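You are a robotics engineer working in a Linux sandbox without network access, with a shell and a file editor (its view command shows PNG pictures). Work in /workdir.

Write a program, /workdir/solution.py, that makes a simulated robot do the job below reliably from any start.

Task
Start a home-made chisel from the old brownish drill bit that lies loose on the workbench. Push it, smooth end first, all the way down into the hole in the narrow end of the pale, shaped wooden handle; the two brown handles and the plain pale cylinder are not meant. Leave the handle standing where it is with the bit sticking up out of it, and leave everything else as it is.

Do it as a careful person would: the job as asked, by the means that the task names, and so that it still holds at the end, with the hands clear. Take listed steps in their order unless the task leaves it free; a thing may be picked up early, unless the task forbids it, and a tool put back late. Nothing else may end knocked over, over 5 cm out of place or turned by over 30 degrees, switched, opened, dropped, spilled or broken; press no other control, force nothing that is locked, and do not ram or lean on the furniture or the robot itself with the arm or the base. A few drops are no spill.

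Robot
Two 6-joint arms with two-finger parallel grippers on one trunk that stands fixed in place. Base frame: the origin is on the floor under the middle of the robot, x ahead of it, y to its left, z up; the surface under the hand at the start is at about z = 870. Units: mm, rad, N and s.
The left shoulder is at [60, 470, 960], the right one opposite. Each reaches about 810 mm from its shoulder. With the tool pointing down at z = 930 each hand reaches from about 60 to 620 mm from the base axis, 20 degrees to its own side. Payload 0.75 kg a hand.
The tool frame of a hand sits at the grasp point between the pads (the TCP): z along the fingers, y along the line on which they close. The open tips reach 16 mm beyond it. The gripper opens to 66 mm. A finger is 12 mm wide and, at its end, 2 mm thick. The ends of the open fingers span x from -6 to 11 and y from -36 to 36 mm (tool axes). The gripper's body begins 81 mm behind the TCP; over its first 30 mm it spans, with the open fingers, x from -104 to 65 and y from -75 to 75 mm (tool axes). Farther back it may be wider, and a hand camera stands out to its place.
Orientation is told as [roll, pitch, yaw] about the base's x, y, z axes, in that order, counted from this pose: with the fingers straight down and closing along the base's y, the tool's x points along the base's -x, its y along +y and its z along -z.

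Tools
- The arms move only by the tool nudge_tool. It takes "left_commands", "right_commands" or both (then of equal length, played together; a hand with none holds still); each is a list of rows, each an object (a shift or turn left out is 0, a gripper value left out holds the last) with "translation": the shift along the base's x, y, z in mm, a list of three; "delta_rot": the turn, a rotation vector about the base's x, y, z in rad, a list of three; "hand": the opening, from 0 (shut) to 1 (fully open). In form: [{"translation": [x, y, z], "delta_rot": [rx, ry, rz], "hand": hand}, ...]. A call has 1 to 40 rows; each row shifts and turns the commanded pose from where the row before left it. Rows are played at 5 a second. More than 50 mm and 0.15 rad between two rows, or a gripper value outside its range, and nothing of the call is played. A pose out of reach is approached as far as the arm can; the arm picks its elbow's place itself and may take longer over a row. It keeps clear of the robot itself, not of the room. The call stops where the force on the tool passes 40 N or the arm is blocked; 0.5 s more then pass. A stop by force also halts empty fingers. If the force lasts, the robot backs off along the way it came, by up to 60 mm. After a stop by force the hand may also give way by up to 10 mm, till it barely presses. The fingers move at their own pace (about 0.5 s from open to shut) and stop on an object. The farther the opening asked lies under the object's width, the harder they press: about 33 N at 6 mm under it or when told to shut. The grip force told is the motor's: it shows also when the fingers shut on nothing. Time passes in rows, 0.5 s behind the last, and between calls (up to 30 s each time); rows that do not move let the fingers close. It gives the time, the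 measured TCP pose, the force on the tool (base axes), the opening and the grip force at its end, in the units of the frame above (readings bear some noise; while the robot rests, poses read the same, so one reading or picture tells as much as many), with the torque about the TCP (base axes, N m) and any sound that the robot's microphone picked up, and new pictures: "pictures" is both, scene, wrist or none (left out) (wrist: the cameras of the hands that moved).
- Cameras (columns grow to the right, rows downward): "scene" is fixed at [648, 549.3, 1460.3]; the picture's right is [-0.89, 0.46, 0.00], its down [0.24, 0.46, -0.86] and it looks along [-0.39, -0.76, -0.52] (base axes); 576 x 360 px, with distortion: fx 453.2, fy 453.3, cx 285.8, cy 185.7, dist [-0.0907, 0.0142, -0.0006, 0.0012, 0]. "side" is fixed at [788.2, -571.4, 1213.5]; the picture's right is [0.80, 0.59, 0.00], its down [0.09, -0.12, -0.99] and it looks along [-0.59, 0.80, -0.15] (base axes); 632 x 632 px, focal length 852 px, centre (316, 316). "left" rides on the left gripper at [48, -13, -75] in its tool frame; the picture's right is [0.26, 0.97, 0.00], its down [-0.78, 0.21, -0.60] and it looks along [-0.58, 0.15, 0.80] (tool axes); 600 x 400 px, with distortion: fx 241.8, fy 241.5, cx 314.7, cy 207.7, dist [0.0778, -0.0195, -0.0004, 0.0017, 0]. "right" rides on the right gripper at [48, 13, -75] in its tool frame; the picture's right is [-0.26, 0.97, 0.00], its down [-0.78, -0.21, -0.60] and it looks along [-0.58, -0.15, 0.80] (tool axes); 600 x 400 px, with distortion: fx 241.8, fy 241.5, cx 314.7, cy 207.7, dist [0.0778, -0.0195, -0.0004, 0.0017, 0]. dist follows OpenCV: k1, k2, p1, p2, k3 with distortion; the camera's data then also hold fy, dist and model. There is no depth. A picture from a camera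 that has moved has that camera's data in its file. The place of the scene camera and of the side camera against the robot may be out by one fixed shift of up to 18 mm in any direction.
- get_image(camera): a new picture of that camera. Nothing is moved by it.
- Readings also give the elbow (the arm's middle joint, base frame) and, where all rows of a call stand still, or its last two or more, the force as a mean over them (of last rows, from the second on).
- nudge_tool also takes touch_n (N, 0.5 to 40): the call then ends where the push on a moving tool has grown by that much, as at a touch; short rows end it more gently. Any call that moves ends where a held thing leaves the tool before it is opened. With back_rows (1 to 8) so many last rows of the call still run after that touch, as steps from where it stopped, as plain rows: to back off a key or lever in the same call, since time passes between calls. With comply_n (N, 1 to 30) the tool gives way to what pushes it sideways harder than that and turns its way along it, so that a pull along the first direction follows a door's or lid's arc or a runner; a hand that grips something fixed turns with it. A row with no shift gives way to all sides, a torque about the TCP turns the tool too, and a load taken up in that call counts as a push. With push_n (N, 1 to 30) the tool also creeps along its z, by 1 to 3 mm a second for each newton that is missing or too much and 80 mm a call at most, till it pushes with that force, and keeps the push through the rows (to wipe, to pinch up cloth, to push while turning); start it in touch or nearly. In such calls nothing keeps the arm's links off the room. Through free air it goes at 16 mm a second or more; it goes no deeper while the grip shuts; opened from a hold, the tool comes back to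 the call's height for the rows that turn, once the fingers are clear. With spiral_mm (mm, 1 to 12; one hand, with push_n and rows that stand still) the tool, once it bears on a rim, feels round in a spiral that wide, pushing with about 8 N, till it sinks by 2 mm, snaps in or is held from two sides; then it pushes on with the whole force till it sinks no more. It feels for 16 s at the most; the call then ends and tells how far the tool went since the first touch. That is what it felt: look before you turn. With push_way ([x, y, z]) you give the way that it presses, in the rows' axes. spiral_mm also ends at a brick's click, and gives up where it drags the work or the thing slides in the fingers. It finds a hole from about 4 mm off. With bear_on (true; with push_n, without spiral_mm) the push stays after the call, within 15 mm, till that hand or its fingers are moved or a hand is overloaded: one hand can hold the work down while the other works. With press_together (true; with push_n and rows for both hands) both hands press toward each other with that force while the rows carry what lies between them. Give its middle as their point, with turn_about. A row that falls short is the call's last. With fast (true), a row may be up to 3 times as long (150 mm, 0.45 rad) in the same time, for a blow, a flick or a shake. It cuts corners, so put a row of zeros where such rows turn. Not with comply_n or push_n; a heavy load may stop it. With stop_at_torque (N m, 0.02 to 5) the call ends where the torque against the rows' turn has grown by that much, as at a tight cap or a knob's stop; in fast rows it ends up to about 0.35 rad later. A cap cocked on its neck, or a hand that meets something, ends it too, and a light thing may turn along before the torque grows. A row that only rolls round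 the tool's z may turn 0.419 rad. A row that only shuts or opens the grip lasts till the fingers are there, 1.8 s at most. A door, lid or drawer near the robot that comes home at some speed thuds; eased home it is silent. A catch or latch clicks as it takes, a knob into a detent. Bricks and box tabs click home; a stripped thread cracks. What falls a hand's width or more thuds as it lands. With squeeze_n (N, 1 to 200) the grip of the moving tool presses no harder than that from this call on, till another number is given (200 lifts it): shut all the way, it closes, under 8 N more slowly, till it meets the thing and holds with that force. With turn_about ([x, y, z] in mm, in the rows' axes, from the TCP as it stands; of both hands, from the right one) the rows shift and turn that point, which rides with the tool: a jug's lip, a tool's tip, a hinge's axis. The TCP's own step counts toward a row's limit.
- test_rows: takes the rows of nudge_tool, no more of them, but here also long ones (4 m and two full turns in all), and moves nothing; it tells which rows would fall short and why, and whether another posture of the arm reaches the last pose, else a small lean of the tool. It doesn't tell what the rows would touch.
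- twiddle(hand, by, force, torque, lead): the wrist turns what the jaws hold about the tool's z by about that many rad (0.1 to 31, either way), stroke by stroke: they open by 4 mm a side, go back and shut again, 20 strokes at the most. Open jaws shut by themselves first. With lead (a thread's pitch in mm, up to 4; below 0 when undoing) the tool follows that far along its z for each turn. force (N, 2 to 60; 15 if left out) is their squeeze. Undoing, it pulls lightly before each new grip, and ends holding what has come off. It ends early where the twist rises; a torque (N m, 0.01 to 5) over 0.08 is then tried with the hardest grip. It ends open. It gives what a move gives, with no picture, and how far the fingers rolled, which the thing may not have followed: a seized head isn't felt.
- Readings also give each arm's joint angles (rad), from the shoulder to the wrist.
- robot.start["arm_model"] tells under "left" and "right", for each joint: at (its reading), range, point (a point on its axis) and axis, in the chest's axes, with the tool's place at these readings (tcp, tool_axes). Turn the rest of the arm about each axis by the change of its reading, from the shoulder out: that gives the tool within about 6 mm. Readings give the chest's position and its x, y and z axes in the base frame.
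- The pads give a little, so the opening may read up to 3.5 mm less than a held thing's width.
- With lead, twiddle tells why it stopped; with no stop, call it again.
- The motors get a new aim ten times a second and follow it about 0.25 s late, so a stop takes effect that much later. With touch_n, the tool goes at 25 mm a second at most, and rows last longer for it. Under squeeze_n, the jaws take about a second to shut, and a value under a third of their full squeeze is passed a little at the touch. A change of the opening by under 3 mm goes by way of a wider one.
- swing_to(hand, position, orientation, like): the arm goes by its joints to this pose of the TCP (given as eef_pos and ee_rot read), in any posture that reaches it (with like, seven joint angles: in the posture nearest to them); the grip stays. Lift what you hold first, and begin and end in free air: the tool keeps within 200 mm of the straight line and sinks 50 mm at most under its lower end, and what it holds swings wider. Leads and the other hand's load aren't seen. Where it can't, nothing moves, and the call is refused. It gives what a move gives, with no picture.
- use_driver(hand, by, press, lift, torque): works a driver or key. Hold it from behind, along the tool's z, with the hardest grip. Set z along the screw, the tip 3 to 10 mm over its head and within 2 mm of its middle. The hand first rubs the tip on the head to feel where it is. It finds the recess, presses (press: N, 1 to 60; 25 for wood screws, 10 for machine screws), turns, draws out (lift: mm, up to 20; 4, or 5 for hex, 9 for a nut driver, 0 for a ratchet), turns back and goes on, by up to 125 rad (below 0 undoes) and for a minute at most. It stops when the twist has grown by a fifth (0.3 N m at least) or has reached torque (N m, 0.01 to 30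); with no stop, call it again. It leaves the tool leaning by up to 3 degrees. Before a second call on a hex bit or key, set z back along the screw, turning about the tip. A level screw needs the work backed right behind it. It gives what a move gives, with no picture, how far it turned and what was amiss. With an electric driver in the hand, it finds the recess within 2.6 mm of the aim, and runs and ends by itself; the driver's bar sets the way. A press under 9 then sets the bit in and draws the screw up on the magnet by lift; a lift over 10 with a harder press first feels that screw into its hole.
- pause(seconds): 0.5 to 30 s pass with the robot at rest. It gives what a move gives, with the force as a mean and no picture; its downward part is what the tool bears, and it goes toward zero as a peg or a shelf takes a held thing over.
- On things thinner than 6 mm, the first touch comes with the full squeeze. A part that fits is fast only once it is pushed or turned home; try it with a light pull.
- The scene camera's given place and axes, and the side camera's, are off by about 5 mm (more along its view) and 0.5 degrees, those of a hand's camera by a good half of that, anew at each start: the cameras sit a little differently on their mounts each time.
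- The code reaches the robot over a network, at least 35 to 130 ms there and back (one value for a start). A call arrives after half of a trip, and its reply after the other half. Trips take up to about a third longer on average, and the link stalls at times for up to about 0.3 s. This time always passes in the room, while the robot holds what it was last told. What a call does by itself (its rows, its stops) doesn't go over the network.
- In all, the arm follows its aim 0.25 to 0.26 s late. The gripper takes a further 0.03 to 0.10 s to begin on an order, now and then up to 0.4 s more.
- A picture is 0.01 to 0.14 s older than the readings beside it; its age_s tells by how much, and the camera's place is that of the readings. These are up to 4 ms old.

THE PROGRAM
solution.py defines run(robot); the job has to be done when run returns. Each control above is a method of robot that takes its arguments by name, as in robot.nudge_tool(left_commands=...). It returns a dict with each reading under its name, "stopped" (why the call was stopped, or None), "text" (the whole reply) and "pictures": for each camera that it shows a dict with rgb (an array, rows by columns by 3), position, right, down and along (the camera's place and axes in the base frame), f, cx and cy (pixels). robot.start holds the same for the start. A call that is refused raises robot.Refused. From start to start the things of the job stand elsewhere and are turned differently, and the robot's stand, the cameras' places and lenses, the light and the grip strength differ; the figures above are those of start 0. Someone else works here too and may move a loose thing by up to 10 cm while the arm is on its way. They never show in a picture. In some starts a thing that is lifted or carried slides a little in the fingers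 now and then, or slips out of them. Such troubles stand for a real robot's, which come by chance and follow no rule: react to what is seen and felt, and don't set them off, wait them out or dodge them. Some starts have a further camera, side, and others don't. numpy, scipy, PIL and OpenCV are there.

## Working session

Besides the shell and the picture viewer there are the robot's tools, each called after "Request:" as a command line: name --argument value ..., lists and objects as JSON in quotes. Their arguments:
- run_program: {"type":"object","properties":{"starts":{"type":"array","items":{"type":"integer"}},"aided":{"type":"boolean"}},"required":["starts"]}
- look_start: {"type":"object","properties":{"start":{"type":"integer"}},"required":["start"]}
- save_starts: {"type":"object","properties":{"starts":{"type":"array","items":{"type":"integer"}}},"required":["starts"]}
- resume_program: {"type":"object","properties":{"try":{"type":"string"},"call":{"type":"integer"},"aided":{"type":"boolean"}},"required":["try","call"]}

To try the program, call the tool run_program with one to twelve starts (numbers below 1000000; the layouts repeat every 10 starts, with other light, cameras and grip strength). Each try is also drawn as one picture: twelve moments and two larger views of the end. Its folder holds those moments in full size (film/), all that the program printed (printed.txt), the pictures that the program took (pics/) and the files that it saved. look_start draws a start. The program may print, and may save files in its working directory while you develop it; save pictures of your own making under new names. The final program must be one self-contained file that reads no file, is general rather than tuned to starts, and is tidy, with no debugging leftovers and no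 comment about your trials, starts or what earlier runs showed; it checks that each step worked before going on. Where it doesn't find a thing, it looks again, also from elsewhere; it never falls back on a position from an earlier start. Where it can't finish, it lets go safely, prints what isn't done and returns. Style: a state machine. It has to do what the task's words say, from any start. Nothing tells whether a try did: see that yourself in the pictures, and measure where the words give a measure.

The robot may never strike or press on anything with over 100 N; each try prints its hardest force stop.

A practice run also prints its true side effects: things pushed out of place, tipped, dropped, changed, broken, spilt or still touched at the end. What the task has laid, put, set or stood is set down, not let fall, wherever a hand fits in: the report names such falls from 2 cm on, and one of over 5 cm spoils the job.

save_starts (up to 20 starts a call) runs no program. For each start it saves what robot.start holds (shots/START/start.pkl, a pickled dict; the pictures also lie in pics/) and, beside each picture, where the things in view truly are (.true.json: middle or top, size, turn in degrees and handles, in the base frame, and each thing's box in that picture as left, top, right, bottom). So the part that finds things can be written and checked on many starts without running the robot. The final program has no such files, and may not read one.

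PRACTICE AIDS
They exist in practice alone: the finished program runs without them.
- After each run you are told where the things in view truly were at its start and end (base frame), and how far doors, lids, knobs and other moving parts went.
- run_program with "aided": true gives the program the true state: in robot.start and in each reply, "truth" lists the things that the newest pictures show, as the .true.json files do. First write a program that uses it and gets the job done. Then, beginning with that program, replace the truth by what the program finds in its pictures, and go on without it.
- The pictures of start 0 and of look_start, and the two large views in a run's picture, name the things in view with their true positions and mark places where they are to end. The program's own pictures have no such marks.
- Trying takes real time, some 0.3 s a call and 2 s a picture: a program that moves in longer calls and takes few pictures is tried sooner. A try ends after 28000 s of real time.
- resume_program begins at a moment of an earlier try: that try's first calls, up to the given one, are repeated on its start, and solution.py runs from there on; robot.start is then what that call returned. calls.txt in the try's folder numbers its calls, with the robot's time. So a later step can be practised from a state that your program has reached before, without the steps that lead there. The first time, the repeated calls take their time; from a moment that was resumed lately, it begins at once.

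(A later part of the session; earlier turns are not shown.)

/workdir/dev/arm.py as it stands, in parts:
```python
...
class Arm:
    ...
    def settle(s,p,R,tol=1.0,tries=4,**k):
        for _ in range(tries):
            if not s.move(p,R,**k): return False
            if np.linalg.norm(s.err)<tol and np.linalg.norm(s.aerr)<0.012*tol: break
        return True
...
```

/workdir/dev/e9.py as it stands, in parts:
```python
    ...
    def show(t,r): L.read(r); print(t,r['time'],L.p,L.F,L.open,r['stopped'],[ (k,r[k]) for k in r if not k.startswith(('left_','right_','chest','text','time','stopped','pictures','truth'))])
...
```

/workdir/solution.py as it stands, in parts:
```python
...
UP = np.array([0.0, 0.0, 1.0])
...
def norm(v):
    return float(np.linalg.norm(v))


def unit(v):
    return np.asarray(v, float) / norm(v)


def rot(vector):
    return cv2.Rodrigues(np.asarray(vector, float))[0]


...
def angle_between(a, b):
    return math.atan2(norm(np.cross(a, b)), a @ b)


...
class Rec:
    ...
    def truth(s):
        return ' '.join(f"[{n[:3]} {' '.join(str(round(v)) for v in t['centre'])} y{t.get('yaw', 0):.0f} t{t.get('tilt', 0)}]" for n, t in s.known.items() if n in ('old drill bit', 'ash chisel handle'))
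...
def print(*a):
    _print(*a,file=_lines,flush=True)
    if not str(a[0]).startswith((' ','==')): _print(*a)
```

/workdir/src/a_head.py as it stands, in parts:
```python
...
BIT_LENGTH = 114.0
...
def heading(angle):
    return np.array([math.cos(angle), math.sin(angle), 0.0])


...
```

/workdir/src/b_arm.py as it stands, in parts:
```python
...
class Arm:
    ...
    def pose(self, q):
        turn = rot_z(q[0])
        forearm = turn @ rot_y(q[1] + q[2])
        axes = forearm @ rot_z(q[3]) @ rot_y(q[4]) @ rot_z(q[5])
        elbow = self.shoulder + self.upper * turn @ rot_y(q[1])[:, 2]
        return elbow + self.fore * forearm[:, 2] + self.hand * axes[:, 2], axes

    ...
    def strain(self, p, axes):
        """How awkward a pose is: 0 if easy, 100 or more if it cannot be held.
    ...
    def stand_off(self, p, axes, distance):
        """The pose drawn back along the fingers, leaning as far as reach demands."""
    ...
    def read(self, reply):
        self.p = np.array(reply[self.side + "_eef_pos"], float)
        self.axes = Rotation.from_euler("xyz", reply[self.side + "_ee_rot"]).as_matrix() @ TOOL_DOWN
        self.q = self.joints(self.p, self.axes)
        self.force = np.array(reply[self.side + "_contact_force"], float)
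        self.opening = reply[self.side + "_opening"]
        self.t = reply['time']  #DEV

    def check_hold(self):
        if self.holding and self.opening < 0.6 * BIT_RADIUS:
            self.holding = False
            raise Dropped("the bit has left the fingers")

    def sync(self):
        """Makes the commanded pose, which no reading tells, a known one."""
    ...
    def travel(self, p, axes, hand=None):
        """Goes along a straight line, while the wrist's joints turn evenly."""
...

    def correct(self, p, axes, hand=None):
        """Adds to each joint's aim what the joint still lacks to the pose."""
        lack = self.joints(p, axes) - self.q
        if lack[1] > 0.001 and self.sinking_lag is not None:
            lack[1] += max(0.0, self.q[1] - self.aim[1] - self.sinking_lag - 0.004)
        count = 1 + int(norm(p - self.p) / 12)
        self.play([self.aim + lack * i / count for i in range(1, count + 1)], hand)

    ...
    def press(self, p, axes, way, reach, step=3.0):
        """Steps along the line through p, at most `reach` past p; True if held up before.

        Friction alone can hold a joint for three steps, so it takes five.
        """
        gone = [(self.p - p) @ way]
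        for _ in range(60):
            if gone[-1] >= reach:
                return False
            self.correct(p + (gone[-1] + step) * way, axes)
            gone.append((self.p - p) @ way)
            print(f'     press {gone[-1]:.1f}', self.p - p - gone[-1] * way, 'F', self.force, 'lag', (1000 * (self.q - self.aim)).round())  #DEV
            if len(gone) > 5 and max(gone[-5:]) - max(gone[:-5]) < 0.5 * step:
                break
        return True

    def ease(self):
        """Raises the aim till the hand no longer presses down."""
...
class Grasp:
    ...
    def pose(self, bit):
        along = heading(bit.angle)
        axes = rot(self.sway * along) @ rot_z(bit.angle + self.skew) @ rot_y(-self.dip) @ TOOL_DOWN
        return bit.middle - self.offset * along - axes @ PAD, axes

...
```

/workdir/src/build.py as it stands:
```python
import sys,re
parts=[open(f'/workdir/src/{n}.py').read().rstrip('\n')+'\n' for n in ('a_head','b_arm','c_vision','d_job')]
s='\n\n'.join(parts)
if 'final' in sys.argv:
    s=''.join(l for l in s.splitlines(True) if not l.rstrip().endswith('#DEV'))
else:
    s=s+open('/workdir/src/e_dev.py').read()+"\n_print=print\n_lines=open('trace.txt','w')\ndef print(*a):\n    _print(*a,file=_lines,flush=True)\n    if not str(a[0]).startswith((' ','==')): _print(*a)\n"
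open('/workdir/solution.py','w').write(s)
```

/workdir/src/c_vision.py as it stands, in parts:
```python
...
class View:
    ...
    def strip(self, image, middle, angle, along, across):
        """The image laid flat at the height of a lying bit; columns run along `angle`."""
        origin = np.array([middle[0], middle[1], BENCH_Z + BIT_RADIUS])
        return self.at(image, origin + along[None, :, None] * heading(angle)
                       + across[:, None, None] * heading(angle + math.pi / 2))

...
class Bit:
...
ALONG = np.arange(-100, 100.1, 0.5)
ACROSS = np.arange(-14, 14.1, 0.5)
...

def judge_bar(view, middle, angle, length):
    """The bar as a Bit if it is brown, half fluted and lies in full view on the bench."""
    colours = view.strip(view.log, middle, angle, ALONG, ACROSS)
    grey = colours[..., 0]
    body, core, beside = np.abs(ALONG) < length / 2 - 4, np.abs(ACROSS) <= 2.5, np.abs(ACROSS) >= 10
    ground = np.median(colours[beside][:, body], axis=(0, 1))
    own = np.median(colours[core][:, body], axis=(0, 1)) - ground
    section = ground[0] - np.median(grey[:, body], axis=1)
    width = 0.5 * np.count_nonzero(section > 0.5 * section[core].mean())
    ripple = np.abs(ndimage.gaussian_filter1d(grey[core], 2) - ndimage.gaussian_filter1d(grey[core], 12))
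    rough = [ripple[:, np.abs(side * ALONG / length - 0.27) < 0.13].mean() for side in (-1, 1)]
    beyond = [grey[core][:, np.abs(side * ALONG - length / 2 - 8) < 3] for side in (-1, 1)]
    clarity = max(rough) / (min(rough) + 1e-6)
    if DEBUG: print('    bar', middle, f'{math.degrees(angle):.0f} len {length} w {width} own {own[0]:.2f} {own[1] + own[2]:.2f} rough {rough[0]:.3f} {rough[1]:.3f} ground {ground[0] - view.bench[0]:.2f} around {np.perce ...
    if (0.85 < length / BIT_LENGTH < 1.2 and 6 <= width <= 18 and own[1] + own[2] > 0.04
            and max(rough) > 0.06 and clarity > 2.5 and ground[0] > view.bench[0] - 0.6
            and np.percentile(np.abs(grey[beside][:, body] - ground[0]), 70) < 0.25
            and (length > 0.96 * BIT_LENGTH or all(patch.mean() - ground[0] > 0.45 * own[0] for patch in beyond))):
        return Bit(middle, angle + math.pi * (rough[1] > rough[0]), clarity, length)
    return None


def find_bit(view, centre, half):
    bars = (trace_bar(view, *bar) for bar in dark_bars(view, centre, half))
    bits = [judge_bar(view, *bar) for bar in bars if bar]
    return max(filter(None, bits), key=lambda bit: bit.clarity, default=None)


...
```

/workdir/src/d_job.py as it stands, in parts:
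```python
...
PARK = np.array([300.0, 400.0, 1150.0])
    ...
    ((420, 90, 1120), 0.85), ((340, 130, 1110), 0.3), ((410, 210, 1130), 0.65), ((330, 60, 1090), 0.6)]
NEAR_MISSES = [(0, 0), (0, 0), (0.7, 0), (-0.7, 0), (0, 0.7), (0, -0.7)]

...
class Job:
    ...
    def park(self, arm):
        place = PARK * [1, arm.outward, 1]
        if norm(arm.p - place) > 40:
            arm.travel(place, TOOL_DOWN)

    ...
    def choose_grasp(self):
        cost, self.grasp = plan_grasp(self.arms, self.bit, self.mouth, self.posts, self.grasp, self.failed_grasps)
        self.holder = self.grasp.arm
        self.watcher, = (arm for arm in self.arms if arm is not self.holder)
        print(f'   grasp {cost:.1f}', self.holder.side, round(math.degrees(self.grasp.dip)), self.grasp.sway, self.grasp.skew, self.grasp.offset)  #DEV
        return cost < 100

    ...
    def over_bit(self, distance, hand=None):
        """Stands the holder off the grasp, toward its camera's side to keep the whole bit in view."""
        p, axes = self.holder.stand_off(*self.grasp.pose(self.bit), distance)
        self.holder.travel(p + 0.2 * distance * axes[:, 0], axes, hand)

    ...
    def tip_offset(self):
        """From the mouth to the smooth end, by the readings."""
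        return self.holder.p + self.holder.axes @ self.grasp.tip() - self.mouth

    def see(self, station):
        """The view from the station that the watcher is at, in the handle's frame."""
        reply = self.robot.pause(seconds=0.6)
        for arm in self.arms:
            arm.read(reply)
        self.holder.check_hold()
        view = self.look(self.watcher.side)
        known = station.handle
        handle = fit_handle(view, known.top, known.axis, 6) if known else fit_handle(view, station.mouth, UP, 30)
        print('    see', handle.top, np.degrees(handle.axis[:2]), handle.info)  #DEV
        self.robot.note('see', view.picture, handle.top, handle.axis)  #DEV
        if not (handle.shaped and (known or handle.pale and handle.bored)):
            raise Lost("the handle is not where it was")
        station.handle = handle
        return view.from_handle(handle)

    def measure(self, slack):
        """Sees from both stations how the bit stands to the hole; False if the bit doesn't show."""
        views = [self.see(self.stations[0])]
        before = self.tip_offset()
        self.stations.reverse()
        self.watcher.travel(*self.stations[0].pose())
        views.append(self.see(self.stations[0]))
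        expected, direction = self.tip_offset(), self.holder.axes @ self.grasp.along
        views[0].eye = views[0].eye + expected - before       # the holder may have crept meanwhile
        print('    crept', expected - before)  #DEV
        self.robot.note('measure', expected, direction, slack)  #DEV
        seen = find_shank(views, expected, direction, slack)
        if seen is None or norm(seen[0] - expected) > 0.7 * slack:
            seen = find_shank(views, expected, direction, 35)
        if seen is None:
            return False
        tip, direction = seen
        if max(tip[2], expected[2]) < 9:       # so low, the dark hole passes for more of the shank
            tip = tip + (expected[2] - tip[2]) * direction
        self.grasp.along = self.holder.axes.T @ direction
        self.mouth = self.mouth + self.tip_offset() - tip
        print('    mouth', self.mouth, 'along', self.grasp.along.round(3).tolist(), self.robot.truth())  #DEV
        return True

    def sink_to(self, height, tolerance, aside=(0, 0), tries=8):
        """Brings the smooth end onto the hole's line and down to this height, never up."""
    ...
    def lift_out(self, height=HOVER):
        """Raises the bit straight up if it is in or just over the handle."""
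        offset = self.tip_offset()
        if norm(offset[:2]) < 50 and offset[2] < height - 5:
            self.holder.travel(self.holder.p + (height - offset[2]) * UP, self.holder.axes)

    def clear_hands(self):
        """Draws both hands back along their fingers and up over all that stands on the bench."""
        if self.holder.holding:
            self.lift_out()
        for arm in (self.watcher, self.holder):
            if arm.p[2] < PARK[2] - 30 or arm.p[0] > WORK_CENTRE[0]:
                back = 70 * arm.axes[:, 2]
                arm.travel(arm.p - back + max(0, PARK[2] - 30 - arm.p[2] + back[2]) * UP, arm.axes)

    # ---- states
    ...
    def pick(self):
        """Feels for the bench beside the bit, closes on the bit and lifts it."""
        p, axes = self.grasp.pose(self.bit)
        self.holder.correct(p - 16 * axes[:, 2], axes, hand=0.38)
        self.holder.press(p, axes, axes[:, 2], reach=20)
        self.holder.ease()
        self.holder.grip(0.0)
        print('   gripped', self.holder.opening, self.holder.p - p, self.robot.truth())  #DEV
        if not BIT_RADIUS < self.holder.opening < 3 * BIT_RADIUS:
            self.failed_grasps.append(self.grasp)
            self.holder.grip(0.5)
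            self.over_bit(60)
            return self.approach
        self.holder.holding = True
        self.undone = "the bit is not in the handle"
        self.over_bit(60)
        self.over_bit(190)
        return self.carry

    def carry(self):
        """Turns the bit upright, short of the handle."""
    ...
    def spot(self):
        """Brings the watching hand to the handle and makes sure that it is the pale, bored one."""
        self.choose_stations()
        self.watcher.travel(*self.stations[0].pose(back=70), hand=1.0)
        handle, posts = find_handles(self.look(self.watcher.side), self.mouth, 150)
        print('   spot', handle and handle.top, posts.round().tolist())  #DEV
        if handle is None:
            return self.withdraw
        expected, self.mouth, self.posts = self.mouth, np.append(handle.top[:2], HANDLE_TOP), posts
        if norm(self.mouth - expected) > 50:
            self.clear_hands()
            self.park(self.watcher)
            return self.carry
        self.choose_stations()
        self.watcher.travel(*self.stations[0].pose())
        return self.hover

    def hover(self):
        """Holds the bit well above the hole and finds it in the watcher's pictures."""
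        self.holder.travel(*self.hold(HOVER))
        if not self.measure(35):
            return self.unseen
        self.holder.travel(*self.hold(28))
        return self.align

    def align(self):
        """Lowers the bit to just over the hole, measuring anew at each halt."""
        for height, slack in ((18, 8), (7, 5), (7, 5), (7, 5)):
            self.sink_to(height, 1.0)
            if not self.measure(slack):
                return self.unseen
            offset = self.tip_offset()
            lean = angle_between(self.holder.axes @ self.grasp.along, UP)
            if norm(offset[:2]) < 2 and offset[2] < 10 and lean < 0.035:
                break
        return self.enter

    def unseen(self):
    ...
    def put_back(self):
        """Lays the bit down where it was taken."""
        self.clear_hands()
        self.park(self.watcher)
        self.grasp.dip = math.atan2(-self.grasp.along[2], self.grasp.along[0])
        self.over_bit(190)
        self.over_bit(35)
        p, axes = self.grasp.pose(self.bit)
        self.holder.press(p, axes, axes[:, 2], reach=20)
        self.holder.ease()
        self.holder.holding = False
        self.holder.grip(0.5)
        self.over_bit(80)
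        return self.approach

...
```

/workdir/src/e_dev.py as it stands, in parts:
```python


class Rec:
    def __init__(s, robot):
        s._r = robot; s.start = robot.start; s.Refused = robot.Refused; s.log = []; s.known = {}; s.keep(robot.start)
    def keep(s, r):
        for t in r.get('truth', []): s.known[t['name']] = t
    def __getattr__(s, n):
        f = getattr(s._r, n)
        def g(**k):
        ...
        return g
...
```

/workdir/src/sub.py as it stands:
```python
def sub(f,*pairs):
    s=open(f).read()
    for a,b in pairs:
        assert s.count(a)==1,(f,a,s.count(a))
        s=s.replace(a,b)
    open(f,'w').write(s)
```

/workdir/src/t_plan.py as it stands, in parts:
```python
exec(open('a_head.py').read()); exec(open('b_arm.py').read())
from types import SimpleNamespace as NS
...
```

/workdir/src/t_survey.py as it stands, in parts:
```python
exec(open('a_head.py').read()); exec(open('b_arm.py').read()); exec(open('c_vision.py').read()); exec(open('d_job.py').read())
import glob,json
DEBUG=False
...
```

```bash
cd /workdir/src; python3 t_bars.py all | grep 'T acc' | awk '{k=$1" "$2; if(!(k in s)){s[k]=1; print}}' | sed -E 's/\[[^]]*\]//' | cut -c1-150
```

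```text
0 sc T acc  155 len 113.0 w 9.0 own -0.80 0.22 rough 0.017 0.174 ground -0.06 around 0.12 [0.11, -0.13]
0 le T acc  155 len 117.0 w 8.5 own -0.58 0.17 rough 0.022 0.135 ground -0.05 around 0.07 [0.15, -0.13]
0 si T acc  153 len 126.0 w 8.0 own -0.91 0.24 rough 0.024 0.166 ground -0.07 around 0.09 [0.1, -0.06]
1 sc T acc  65 len 114.5 w 10.5 own -0.43 0.13 rough 0.219 0.025 ground -0.08 around 0.09 [-0.08, -0.13]
1 le T acc  67 len 112.0 w 10.5 own -0.43 0.14 rough 0.243 0.023 ground -0.09 around 0.08 [2.39, -0.2]
1 si T acc  65 len 122.5 w 14.0 own -1.17 0.24 rough 0.173 0.027 ground -0.05 around 0.10 [0.04, -0.07]
2 le T acc  158 len 113.0 w 9.5 own -0.73 0.23 rough 0.018 0.189 ground 0.03 around 0.07 [0.06, -0.06]
2 si T acc  160 len 120.0 w 18.0 own -0.82 0.26 rough 0.016 0.234 ground -0.08 around 0.19 [-0.1, -0.16]
3 sc T acc  46 len 115.0 w 9.0 own -0.54 0.15 rough 0.131 0.023 ground -0.02 around 0.04 [-0.11, -0.03]
3 le T acc  45 len 116.0 w 9.5 own -0.54 0.19 rough 0.248 0.019 ground -0.05 around 0.05 [-0.1, -0.06]
3 si T acc  48 len 127.0 w 10.5 own -0.53 0.20 rough 0.246 0.036 ground -0.04 around 0.07 [-0.08, -0.01]
4 sc T acc  117 len 117.0 w 9.5 own -0.90 0.22 rough 0.127 0.018 ground 0.01 around 0.07 [-0.04, 0.0]
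4 si T acc  117 len 120.0 w 11.0 own -0.53 0.15 rough 0.255 0.031 ground 0.01 around 0.05 [-0.01, -0.06]
5 sc T acc  78 len 113.5 w 9.5 own -0.46 0.10 rough 0.113 0.025 ground -0.05 around 0.07 [-0.16, -0.14]
5 si T acc  78 len 111.0 w 18.0 own -1.17 0.28 rough 0.231 0.020 ground -0.14 around 0.30 [-0.15, 0.65]
6 si T acc  101 len 118.0 w 11.5 own -0.92 0.21 rough 0.189 0.019 ground -0.22 around 0.05 [-0.04, -0.08]
7 sc T acc  25 len 115.5 w 10.0 own -1.08 0.30 rough 0.215 0.029 ground -0.04 around 0.13 [0.03, 0.03]
7 le T acc  25 len 116.0 w 10.0 own -0.55 0.17 rough 0.213 0.020 ground -0.04 around 0.05 [-0.18, 0.05]
7 si T acc  26 len 121.0 w 7.5 own -0.78 0.19 rough 0.235 0.018 ground -0.02 around 0.09 [0.18, 0.1]
8 ri T acc  -1 len 110.0 w 10.0 own -0.72 0.19 rough 0.014 0.143 ground -0.07 around 0.05 [-0.09, 0.02]
8 le T acc  1 len 113.5 w 8.5 own -0.67 0.20 rough 0.022 0.173 ground -0.02 around 0.04 [-0.1, 0.01]
8 si T acc  177 len 115.0 w 10.0 own -0.87 0.23 rough 0.206 0.022 ground -0.09 around 0.14 [-0.05, -0.11]
9 sc T acc  140 len 116.0 w 10.0 own -0.76 0.18 rough 0.130 0.022 ground -0.16 around 0.12 [-0.14, -0.09]
9 le T acc  139 len 111.0 w 9.5 own -0.59 0.16 rough 0.104 0.015 ground -0.14 around 0.07 [-0.14, -0.06]
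9 si T acc  141 len 115.0 w 12.0 own -0.87 0.21 rough 0.157 0.021 ground -0.14 around 0.18 [-0.11, -0.1]
10 sc T acc  153 len 113.0 w 10.0 own -0.71 0.18 rough 0.024 0.097 ground -0.04 around 0.11 [0.1, -0.15]
10 le T acc  155 len 116.0 w 8.5 own -0.61 0.18 rough 0.017 0.118 ground -0.07 around 0.08 [0.16, -0.15]
10 si T acc  152 len 120.5 w 8.5 own -0.90 0.22 rough 0.023 0.156 ground -0.04 around 0.09 [0.11, -0.12]
11 sc T acc  65 len 119.0 w 7.0 own -0.79 0.20 rough 0.169 0.031 ground -0.08 around 0.08 [-0.01, -0.1]
11 si T acc  65 len 117.5 w 9.0 own -0.55 0.14 rough 0.243 0.015 ground -0.12 around 0.11 [-0.12, -0.15]
12 sc T acc  160 len 112.0 w 8.5 own -0.44 0.13 rough 0.061 0.267 ground -0.00 around 0.06 [0.04, -0.02]
12 si T acc  161 len 115.0 w 11.5 own -0.74 0.15 rough 0.024 0.081 ground -0.14 around 0.15 [-0.21, -0.23]
13 sc T acc  47 len 114.0 w 12.0 own -0.38 0.12 rough 0.204 0.017 ground -0.02 around 0.06 [-0.21, 0.05]
13 le T acc  45 len 112.0 w 11.0 own -0.47 0.13 rough 0.176 0.018 ground -0.03 around 0.05 [-0.16, 0.06]
13 si T acc  47 len 116.0 w 14.5 own -1.17 0.30 rough 0.228 0.023 ground -0.05 around 0.13 [-0.09, -0.06]
14 sc T acc  117 len 114.0 w 9.0 own -0.83 0.19 rough 0.089 0.024 ground 0.00 around 0.07 [-0.07, 0.02]
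14 le T acc  119 len 118.0 w 9.0 own -0.74 0.22 rough 0.192 0.018 ground -0.01 around 0.06 [-0.05, 0.02]
14 si T acc  118 len 118.0 w 8.5 own -0.64 0.19 rough 0.236 0.023 ground -0.01 around 0.06 [0.01, -0.05]
15 sc T acc  77 len 114.5 w 8.5 own -0.92 0.25 rough 0.125 0.028 ground -0.02 around 0.07 [-0.04, -0.04]
15 si T acc  78 len 118.0 w 12.0 own -1.22 0.24 rough 0.159 0.033 ground -0.01 around 0.08 [0.05, -0.08]
16 sc T acc  101 len 119.5 w 6.5 own -0.57 0.10 rough 0.154 0.031 ground -0.20 around 0.04 [0.11, -0.18]
16 si T acc  101 len 119.0 w 12.0 own -0.95 0.23 rough 0.234 0.023 ground -0.18 around 0.06 [-0.05, -0.02]
17 sc T acc  25 len 113.0 w 12.5 own -0.28 0.11 rough 0.197 0.031 ground -0.04 around 0.05 [-0.21, 0.17]
17 si T acc  24 len 115.0 w 15.5 own -1.02 0.26 rough 0.276 0.022 ground -0.18 around 0.27 [-0.12, -0.13]
18 ri T acc  -1 len 113.0 w 11.5 own -0.80 0.23 rough 0.015 0.223 ground -0.08 around 0.05 [-0.07, -0.07]
18 le T acc  1 len 112.0 w 8.5 own -0.57 0.18 rough 0.017 0.160 ground -0.05 around 0.04 [-0.12, -0.13]
18 si T acc  0 len 116.0 w 9.5 own -0.98 0.26 rough 0.039 0.270 ground -0.13 around 0.17 [-0.17, -0.15]
19 sc T acc  141 len 117.0 w 9.5 own -0.68 0.16 rough 0.149 0.030 ground -0.17 around 0.09 [-0.11, -0.16]
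19 le T acc  139 len 113.5 w 9.5 own -0.66 0.18 rough 0.161 0.015 ground -0.15 around 0.07 [-0.1, -0.08]
19 si T acc  141 len 128.5 w 8.0 own -0.69 0.20 rough 0.125 0.034 ground -0.10 around 0.09 [-0.1, 0.01]
```

```bash
cd /workdir/src; cat > /tmp/e1.py <<'E'
from sub import sub
s=open('c_vision.py').read()
a=s.index('def judge_bar'); b=s.index('def find_bit')
s=s[:a]+'''def judge_bar(view, middle, angle, length):
    """The bar as a Bit if it is brown, half fluted and lies on the bench; one end may be hidden."""
    if not 0.75 < length / BIT_LENGTH < 1.2:
        return None
    colours = view.strip(view.log, middle, angle, ALONG, ACROSS)
    grey = colours[..., 0]
    body, core, beside = np.abs(ALONG) < length / 2 - 4, np.abs(ACROSS) <= 2.5, np.abs(ACROSS) >= 10
    ground = np.median(colours[beside][:, body], axis=(0, 1))
    own = np.median(colours[core][:, body], axis=(0, 1)) - ground
    section = ground[0] - np.median(grey[:, body], axis=1)
    width = 0.5 * np.count_nonzero(section > 0.5 * section[core].mean())
    hidden = [int(grey[core][:, np.abs(side * ALONG - length / 2 - 8) < 3].mean() - ground[0] < 0.45 * own[0])
              for side in (-1, 1)]
    slide = (hidden[1] - hidden[0]) * max(0, BIT_LENGTH - length) / 2
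    fine, coarse = (ndimage.gaussian_filter1d(grey[core][:, body], sigma) for sigma in (2, 12))
    rough = [np.abs(fine - coarse)[:, np.abs(side * (ALONG[body] - slide) / BIT_LENGTH - 0.27) < 0.13].mean()
             for side in (-1, 1)]
    clarity, shade = max(rough) / (min(rough) + 1e-6), max(0, view.bench[0] - ground[0])
    if DEBUG: print('    bar', middle, f'{math.degrees(angle):.0f} len {length} w {width} own {own[0]:.2f} {own[1] + own[2]:.2f} rough {rough[0]:.3f} {rough[1]:.3f} ground {ground[0] - view.bench[0]:.2f} around {np.percentile(np.abs(grey[beside][:, body] - ground[0]), 70):.2f}', hidden)  #DEV
    if (length / BIT_LENGTH > (0.85, 0.75, 0.96)[sum(hidden)] and 6 <= width <= 18 and own[1] + own[2] > 0.04
            and max(rough) > 0.06 + 0.15 * shade and clarity > 2.5 + 2 * any(hidden) and shade < 0.8
            and np.percentile(np.abs(grey[beside][:, body] - ground[0]), 70) < 0.25):
        return Bit(middle + slide * heading(angle), angle + math.pi * (rough[1] > rough[0]), clarity, length)
    return None


'''+s[b:]
open('c_vision.py','w').write(s)
E
python3 /tmp/e1.py; python3 t_bars.py | awk '{k=$1" "$2" "$3; if(!(k in s)){s[k]=1; print}}' | cut -c1-150; python3 t_survey.py
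```

```text
0 ri T rej [372.5  57.6 874. ] 154 len 88.0 w 9.5 own -0.72 0.21 rough 0.085 0.237 ground -0.06 around 0.05 [1.9, -0.08]
1 si F rej [153.9 313.8 874. ] 46 len 84.5 w 15.5 own -1.18 0.14 rough 0.034 0.088 ground -1.27 around 0.66 [0.69, -0.78]
2 ri T rej [316.4 -65.4 874. ] 163 len 100.5 w 9.0 own -0.63 0.20 rough 0.017 0.266 ground 0.02 around 0.05 [0.09, 8.48]
2 si F rej [753.8 180.7 874. ] 3 len 106.0 w 20.0 own -0.84 -0.17 rough 0.086 0.023 ground -1.04 around 0.60 [-0.03, -0.96]
3 sc F rej [566.4 -15.  874. ] 77 len 90.5 w 11.0 own -0.42 0.11 rough 0.111 0.011 ground -0.78 around 0.37 [-1.19, -0.86]
3 ri T rej [385.3  44.7 874. ] 43 len 66.0 w 8.0 own -0.84 0.26 rough 0.211 0.157 ground -0.05 around 0.05 [-0.04, 0.68]
3 si F rej [497.1  23.7 874. ] 77 len 76.5 w 6.0 own -1.22 -0.07 rough 0.337 0.168 ground -0.07 around 0.08 [0.03, 0.41]
4 ri T rej [360.   67.4 874. ] 116 len 78.5 w 12.5 own -0.43 0.14 rough 0.151 0.019 ground -0.01 around 0.04 [0.98, -0.08]
4 le T rej [367.7  78.4 874. ] 119 len 107.5 w 10.0 own -0.58 0.18 rough 0.219 0.019 ground 0.00 around 0.05 [1.64, 0.02]
5 le F rej [379.   24.4 874. ] 78 len 93.0 w 9.0 own -0.58 0.20 rough 0.237 0.067 ground -0.06 around 0.08 [-0.09, 0.49]
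6 le T rej [505.1 -74.7 874. ] 146 len 62.0 w 13.0 own -0.74 -0.08 rough 0.012 0.052 ground -1.34 around 0.06 [0.88, -0.11]
7 sc F rej [620.9 201.6 874. ] 86 len 129.5 w 22.0 own -1.24 0.34 rough 0.229 0.062 ground -0.18 around 0.95 [0.2, 0.46]
7 ri T rej [319.2 -10.7 874. ] 26 len 65.0 w 7.0 own -0.80 0.24 rough 0.164 0.134 ground 0.03 around 0.03 [-0.09, 0.81]
8 sc T rej [368.2 156.6 874. ] -1 len 69.0 w 9.0 own -0.57 0.20 rough 0.224 0.254 ground -0.04 around 0.06 [0.14, 0.05]
8 sc F rej [548.9 -11.7 874. ] 67 len 98.5 w 16.5 own -0.61 0.08 rough 0.221 0.015 ground -0.78 around 0.42 [-1.03, -0.32]
9 sc F rej [571.1 -99.5 874. ] 93 len 104.0 w 10.5 own -0.50 0.20 rough 0.037 0.082 ground -0.40 around 0.13 [0.86, 1.27]
10 ri T rej [365.4  56.8 874. ] 154 len 80.0 w 9.0 own -0.69 0.20 rough 0.128 0.188 ground -0.04 around 0.05 [1.95, -0.09]
11 le T rej [470.2 122.6 874. ] 68 len 65.0 w 10.0 own -0.60 0.15 rough 0.208 0.205 ground -0.13 around 0.09 [-0.13, 0.17]
12 sc T rej [297.3 -29.1 874. ] 160 len 58.0 w 8.5 own -0.78 0.18 rough 0.354 0.310 ground -0.01 around 0.04 [0.12, -0.0]
12 ri T rej [319.9 -62.3 874. ] 163 len 103.0 w 9.5 own -0.64 0.18 rough 0.012 0.201 ground 0.02 around 0.04 [0.04, 8.53]
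14 sc F acc [ 573.5 -106.2  874. ] 91 len 117.0 w 11.0 own -0.62 0.23 rough 0.015 0.075 ground -0.47 around 0.16 [0.85, 0.42]
14 ri T rej [363.6  61.1 874. ] 117 len 85.0 w 9.5 own -0.53 0.16 rough 0.209 0.020 ground -0.02 around 0.05 [1.31, 0.01]
14 si F rej [227.1 212.1 874. ] 107 len 71.5 w 12.0 own -0.55 0.57 rough 0.054 0.015 ground -0.44 around 0.15 [0.14, 0.74]
15 sc F rej [ 549.1 -109.7  874. ] 70 len 109.5 w 10.5 own -0.50 0.15 rough 0.057 0.020 ground -0.40 around 0.21 [-0.27, 0.01]
15 le T rej [382.4  50.2 874. ] 78 len 91.0 w 13.0 own -0.40 0.14 rough 0.206 0.023 ground -0.03 around 0.06 [1.96, -0.23]
16 ri T rej [510.4 -60.8 874. ] 32 len 59.5 w 12.5 own -0.47 -0.12 rough 0.061 0.011 ground -1.48 around 0.05 [-0.1, 0.57]
16 le T rej [481.8 -34.5 874. ] 144 len 59.5 w 13.5 own -0.77 -0.10 rough 0.012 0.048 ground -1.34 around 0.04 [0.88, -0.02]
17 sc F rej [ 633.7 -161.7  874. ] 90 len 94.0 w 11.5 own -0.55 0.21 rough 0.010 0.058 ground -0.46 around 0.20 [0.83, -0.05]
17 ri T rej [338.3 -10.5 874. ] 25 len 92.0 w 8.0 own -0.78 0.19 rough 0.179 0.067 ground 0.01 around 0.03 [-0.09, 0.89]
17 le T rej [350.   -6.1 874. ] 25 len 59.0 w 9.5 own -0.65 0.19 rough 0.207 0.141 ground -0.05 around 0.05 [-0.14, 1.95]
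18 sc F rej [545.3 -10.2 874. ] 59 len 92.0 w 14.5 own -0.54 0.07 rough 0.314 0.014 ground -0.80 around 0.47 [-1.13, -0.67]
18 sc T rej [365.  151.9 874. ] -1 len 69.5 w 8.5 own -0.64 0.24 rough 0.242 0.275 ground -0.05 around 0.06 [0.08, -0.08]
18 si F rej [598.5 238.8 874. ] 80 len 112.5 w 22.0 own -1.15 0.28 rough 0.249 0.050 ground -0.29 around 0.92 [0.23, 0.41]
19 sc F rej [541.6 -45.5 874. ] 65 len 94.0 w 13.0 own -0.57 0.19 rough 0.078 0.021 ground -0.37 around 0.20 [-0.19, 0.09]
19 si F rej [ 645.7 -169.   874. ] 137 len 117.5 w 10.0 own -0.32 0.12 rough 0.056 0.007 ground -0.46 around 0.21 [2.26, 0.82]
0 sc: b[-13 -10]2c10 p4 | ri: h[20 -8] p5 | le: b[10  2]2c6 p4 | si: b[-9  8]-0c7 p0 5.6s
1 sc: b[-7 -1]0c9 h[ -3 -13] p6 | ri: h[10 38] p5 | le: b[22 17]2c11 p0 | si: b[-2  6]0c6 p0 4.9s
2 sc: h[ 5 -2] p4 | ri: p1 | le: b[0 5]-1c10 p3 | si: b[15 16]1c14 h[6 7] p8 4.8s
3 sc: b[ 3 -6]-1c6 h[  3 -14] p5 | ri: h[ 27 -26] p6 | le: b[ 8 -6]-2c13 p2 | si: b[ -9 -31]1c7 p2 5.1s
4 sc: b[ 0 -2]-1c7 p4 | ri: h[ 13 -36] p5 | le: h[ 17 -12] p4 | si: b[ 3 15]-1c8 h[4 5] p1 4.8s
5 sc: b[5 7]0c5 p4 | ri: h[5 7] p6 | le: p0 | si: b[-16  28]0c12 p2 5.8s
6 sc: h[ 0 21] p5 | ri: p4 | le: h[ 27 -28] p4 | si: b[ 2 -2]-1c10 h[ 2 -2] p3 5.6s
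7 sc: b[-9 25]1c7 h[-5 14] p4 | ri: h[-10   3] p4 | le: b[13 -1]1c11 h[13  6] p3 | si: b[ -8 -17]2c13 p2 5.2s
8 sc: h[ -8 -10] p5 | ri: b[ 10 -16]0c10 h[ 19 -11] p5 | le: b[-8  5]2c8 p3 | si: b[ 5 -6]-2c10 h[ 13 -36] p7 4.2s
9 sc: b[2 3]-1c6 p5 | ri: p0 | le: b[ -7 -19]-2c7 p3 | si: b[-3 -3]-0c7 p4 5.2s
10 sc: b[-11  -6]0c4 h[-12  -8] p4 | ri: h[ 18 -10] p6 | le: b[16  0]2c7 p3 | si: b[-3  1]-1c7 h[-2  6] p0 4.3s
11 sc: b[ 8 17]-0c6 h[2 8] p6 | ri: p0 | le: h[ 68 -12] p5 | si: b[4 1]0c16 h[  7 -12] p6 4.1s
12 sc: b[10  6]1c4 p3 | ri: p1 | le: p0 | si: b[ -6 -27]2c3 p1 4.5s
13 sc: b[-1 -1]0c12 h[-4  6] p4 | ri: h[ 25 -21] p5 | le: b[11 -4]-2c10 p1 | si: b[-5 22]0c10 h[-4 22] p0 4.1s
14 sc: b[ 214 -197]154c5 p6 | ri: h[ 12 -38] p3 | le: b[ 17 -13]2c11 p1 | si: b[ 1 12]1c10 h[1 3] p5 5.1s
15 sc: b[  2 -13]-1c5 h[ -5 -24] p5 | ri: h[11  7] p4 | le: p3 | si: b[-6  8]0c5 h[-6 15] p0 4.9s
16 sc: b[-13  22]-1c5 h[-11  22] p5 | ri: p3 | le: p2 | si: b[ 1 -9]-1c10 h[ 2 -4] p3 5.9s
17 sc: b[14  0]1c6 h[ 13 -16] p5 | ri: h[-1  0] p3 | le: p4 | si: b[4 2]0c12 h[4 0] p5 5.2s
18 sc: h[-1  1] p5 | ri: b[10 -9]0c15 h[19 -7] p6 | le: b[-10   3]2c9 p0 | si: b[ 1 24]1c7 h[4 9] p2 5.1s
19 sc: b[-7 -6]-0c5 h[-6 -6] p5 | ri: h[-12  11] p5 | le: b[ -9 -20]-2c11 p3 | si: b[ 16 -25]0c4 h[ 27 -39] p8 6.2sTraceback (most recent call last):
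  File "/tmp/e1.py", line 1, in <module>
    from sub import sub
ModuleNotFoundError: No module named 'sub'
```

```bash
cd /workdir/src; PYTHONPATH=. python3 /tmp/e1.py; python3 t_bars.py | awk '{k=$1" "$2" "$3; if(!(k in s)){s[k]=1; print}}' | grep -v 'F rej' | cut -c1-150; python3 t_survey.py | sed -E 's/ h\[[^]]*\]//g; s/ p[0-9]//g'
```

```text
5 le F acc [379.   24.4 874. ] 78 len 93.0 w 9.0 own -0.58 0.20 rough 0.222 0.023 ground -0.06 around 0.06 [0, 1]
0 sc: b[-13 -10]2c10 | ri: b[ 13 -18]1c12 | le: b[10  2]2c6 | si: b[-9  8]-0c8 6.1s
1 sc: b[-7 -1]0c9 | ri: | le: b[21 16]2c10 | si: b[-2  6]0c7 4.9s
2 sc: | ri: b[ -2 -19]4c14 | le: b[0 5]-1c11 | si: b[15 16]1c14 4.5s
3 sc: b[ 3 -6]-1c6 | ri: | le: b[ 8 -6]-2c12 | si: b[ -9 -31]1c10 4.6s
4 sc: b[ 0 -2]-1c7 | ri: | le: b[ 10 -15]1c11 | si: b[ 3 15]-1c7 4.3s
5 sc: b[5 7]0c4 | ri: | le: b[-11 -33]0c10 | si: b[-16  30]0c12 5.1s
6 sc: | ri: | le: | si: b[ 2 -2]-1c10 4.9s
7 sc: b[-9 25]1c7 | ri: | le: b[13 -1]1c10 | si: b[ -8 -17]2c14 5.9s
8 sc: | ri: b[ 10 -16]0c11 | le: b[-8  5]2c8 | si: b[ 5 -6]-2c10 4.9s
9 sc: b[2 3]-1c6 | ri: | le: b[ -7 -19]-2c6 | si: b[-3 -3]-0c7 4.8s
10 sc: b[-11  -6]0c4 | ri: | le: b[16  0]2c7 | si: b[-3  1]-1c6 5.4s
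11 sc: b[ 8 17]-0c5 | ri: | le: | si: b[4 1]0c18 5.2s
12 sc: b[10  6]1c5 | ri: b[  3 -17]4c12 | le: | si: b[ -6 -27]2c4 5.6s
13 sc: b[-1 -1]0c13 | ri: | le: b[11 -4]-2c10 | si: b[-5 22]0c11 4.4s
14 sc: b[ 6 -3]-0c3 | ri: | le: b[ 17 -13]2c10 | si: b[ 1 12]1c10 4.7s
15 sc: b[  2 -13]-1c4 | ri: | le: b[-12 -29]0c6 | si: b[-6  8]0c6 4.9s
16 sc: b[-13  22]-1c5 | ri: | le: | si: b[ 1 -9]-1c11 6.2s
17 sc: b[14  0]1c7 | ri: b[-12 -12]1c11 | le: | si: b[4 2]0c12 5.6s
18 sc: | ri: b[10 -9]0c15 | le: b[-10   3]2c10 | si: b[ 1 24]1c7 5.5s
19 sc: b[-7 -6]-0c5 | ri: | le: b[ -9 -19]-2c10 | si: b[ 16 -25]0c6 6.2s
```

```bash
cd /workdir/src; cat > /tmp/e2.py <<'E'
from sub import sub
sub('b_arm.py',
('''    def correct(self, p, axes, hand=None):''','''    def back_off(self, distance):
        self.travel(*self.stand_off(self.p, self.axes, distance))

    def rise(self, height):
        """Draws the hand back along its fingers and up to this height, leaning as far as reach demands."""
        p = self.p - 70 * self.axes[:, 2]
        p[2] = max(p[2], height)
        inward = unit(np.cross(self.axes[:, 2], p - self.shoulder))
        lean = min(np.arange(0, 1.0, 0.05), key=lambda lean: 10 * lean + self.strain(p, rot(lean * inward) @ self.axes))
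        self.travel(p, rot(lean * inward) @ self.axes)

    def correct(self, p, axes, hand=None):'''))
sub('d_job.py',
('''        """The view from the station that the watcher is at, in the handle's frame."""
        reply = self.robot.pause(seconds=0.6)
        for arm in self.arms:
            arm.read(reply)
        self.holder.check_hold()
''','''        """The view from the station that the watcher is at, in the handle's frame."""
        self.settle()
'''),
('''    def see(self, station):''','''    def settle(self):
        """Waits till the holder has stopped creeping."""
        for _ in range(6):
            before, reply = self.holder.p, self.robot.pause(seconds=0.6)
            for arm in self.arms:
                arm.read(reply)
            self.holder.check_hold()
            if norm(self.holder.p - before) < 0.2:
                break

    def see(self, station):'''),
('''        """Sees from both stations how the bit stands to the hole; False if the bit doesn't show."""''',
'''        """Sees from both stations how the bit stands to the hole.

        Gives how far its end is beside where it was expected, or None if it doesn't show.
        """'''),
('''            return False
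        tip, direction = seen
        if max(tip[2], expected[2]) < 9:       # so low, the dark hole passes for more of the shank
            tip = tip + (expected[2] - tip[2]) * direction
        self.grasp.along = self.holder.axes.T @ direction
        self.mouth = self.mouth + self.tip_offset() - tip
        print('    mouth', self.mouth, 'along', self.grasp.along.round(3).tolist(), self.robot.truth())  #DEV
        return True
''','''            return None
        surprise, turn = seen[0] - expected, self.holder.axes.T @ (seen[1] - direction)
        self.grasp.along = unit(self.grasp.along + turn * [0.9, 0.5, 0.9])     # the pads leave it little play in y
        self.mouth = self.mouth + self.tip_offset() - expected - surprise * (0.6 if norm(surprise[:2]) < 1.5 else 1)
        print('    mouth', self.mouth, 'surprise', surprise, 'along', self.grasp.along.round(3).tolist(), self.robot.truth())  #DEV
        return norm(surprise[:2])
'''),
('''        if not self.measure(35):
''','''        if self.measure(35) is None:
'''),
('''        """Lowers the bit to just over the hole, measuring anew at each halt."""
        for height, slack in ((18, 8), (7, 5), (7, 5), (7, 5)):
            self.sink_to(height, 1.0)
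            if not self.measure(slack):
                return self.unseen
            offset = self.tip_offset()
            lean = angle_between(self.holder.axes @ self.grasp.along, UP)
            if norm(offset[:2]) < 2 and offset[2] < 10 and lean < 0.035:
                break
        return self.enter
''','''        """Sets the bit on the hole's line till a measure confirms the one before."""
        for count in range(5):
            if self.tip_offset()[2] < LOWEST_SEEN:
                self.lift_out(LOWEST_SEEN + 12)
            self.sink_to(LOWEST_SEEN + 7, 1.0)
            surprise = self.measure(8)
            if surprise is None:
                return self.unseen
            lean = angle_between(self.holder.axes @ self.grasp.along, UP)
            if count and surprise < 1.0 and norm(self.tip_offset()[:2]) < 2.5 and lean < 0.035:
                break
        return self.enter
'''),
('''NEAR_MISSES =''','''LOWEST_SEEN = 9.0                            # nearer the hole, its dark passes for more of the shank
NEAR_MISSES ='''),
('''                back = 70 * arm.axes[:, 2]
                arm.travel(arm.p - back + max(0, PARK[2] - 30 - arm.p[2] + back[2]) * UP, arm.axes)
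''','''                arm.rise(PARK[2] - 30)
'''),
('''        self.over_bit(60)
        self.over_bit(190)
        return self.carry''','''        self.holder.back_off(60)
        self.holder.back_off(130)
        return self.carry'''),
('''        self.clear_hands()
        for arm in self.arms:
            self.park(arm)
''','''        self.clear_hands()
        for arm in self.arms:
            arm.sync()
            self.park(arm)
'''),
('''        self.over_bit(190)
        self.over_bit(35)
        p, axes = self.grasp.pose(self.bit)
''','''        p, axes = self.grasp.pose(self.bit)
        for distance in (190, 35):
            self.holder.travel(*self.holder.stand_off(p, axes, distance))
'''),
('''        self.over_bit(80)
        return self.approach''','''        self.holder.back_off(80)
        return self.approach'''),
('''            self.over_bit(60)
            return self.approach''','''            self.holder.back_off(60)
            return self.approach'''),
('''        return cost < 100''','''        return cost < 40'''),
)
E
PYTHONPATH=. python3 /tmp/e2.py; python3 build.py; python3 -c "
import ast;ast.parse(open('/workdir/solution.py').read())"
```

```text
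(no output)
```

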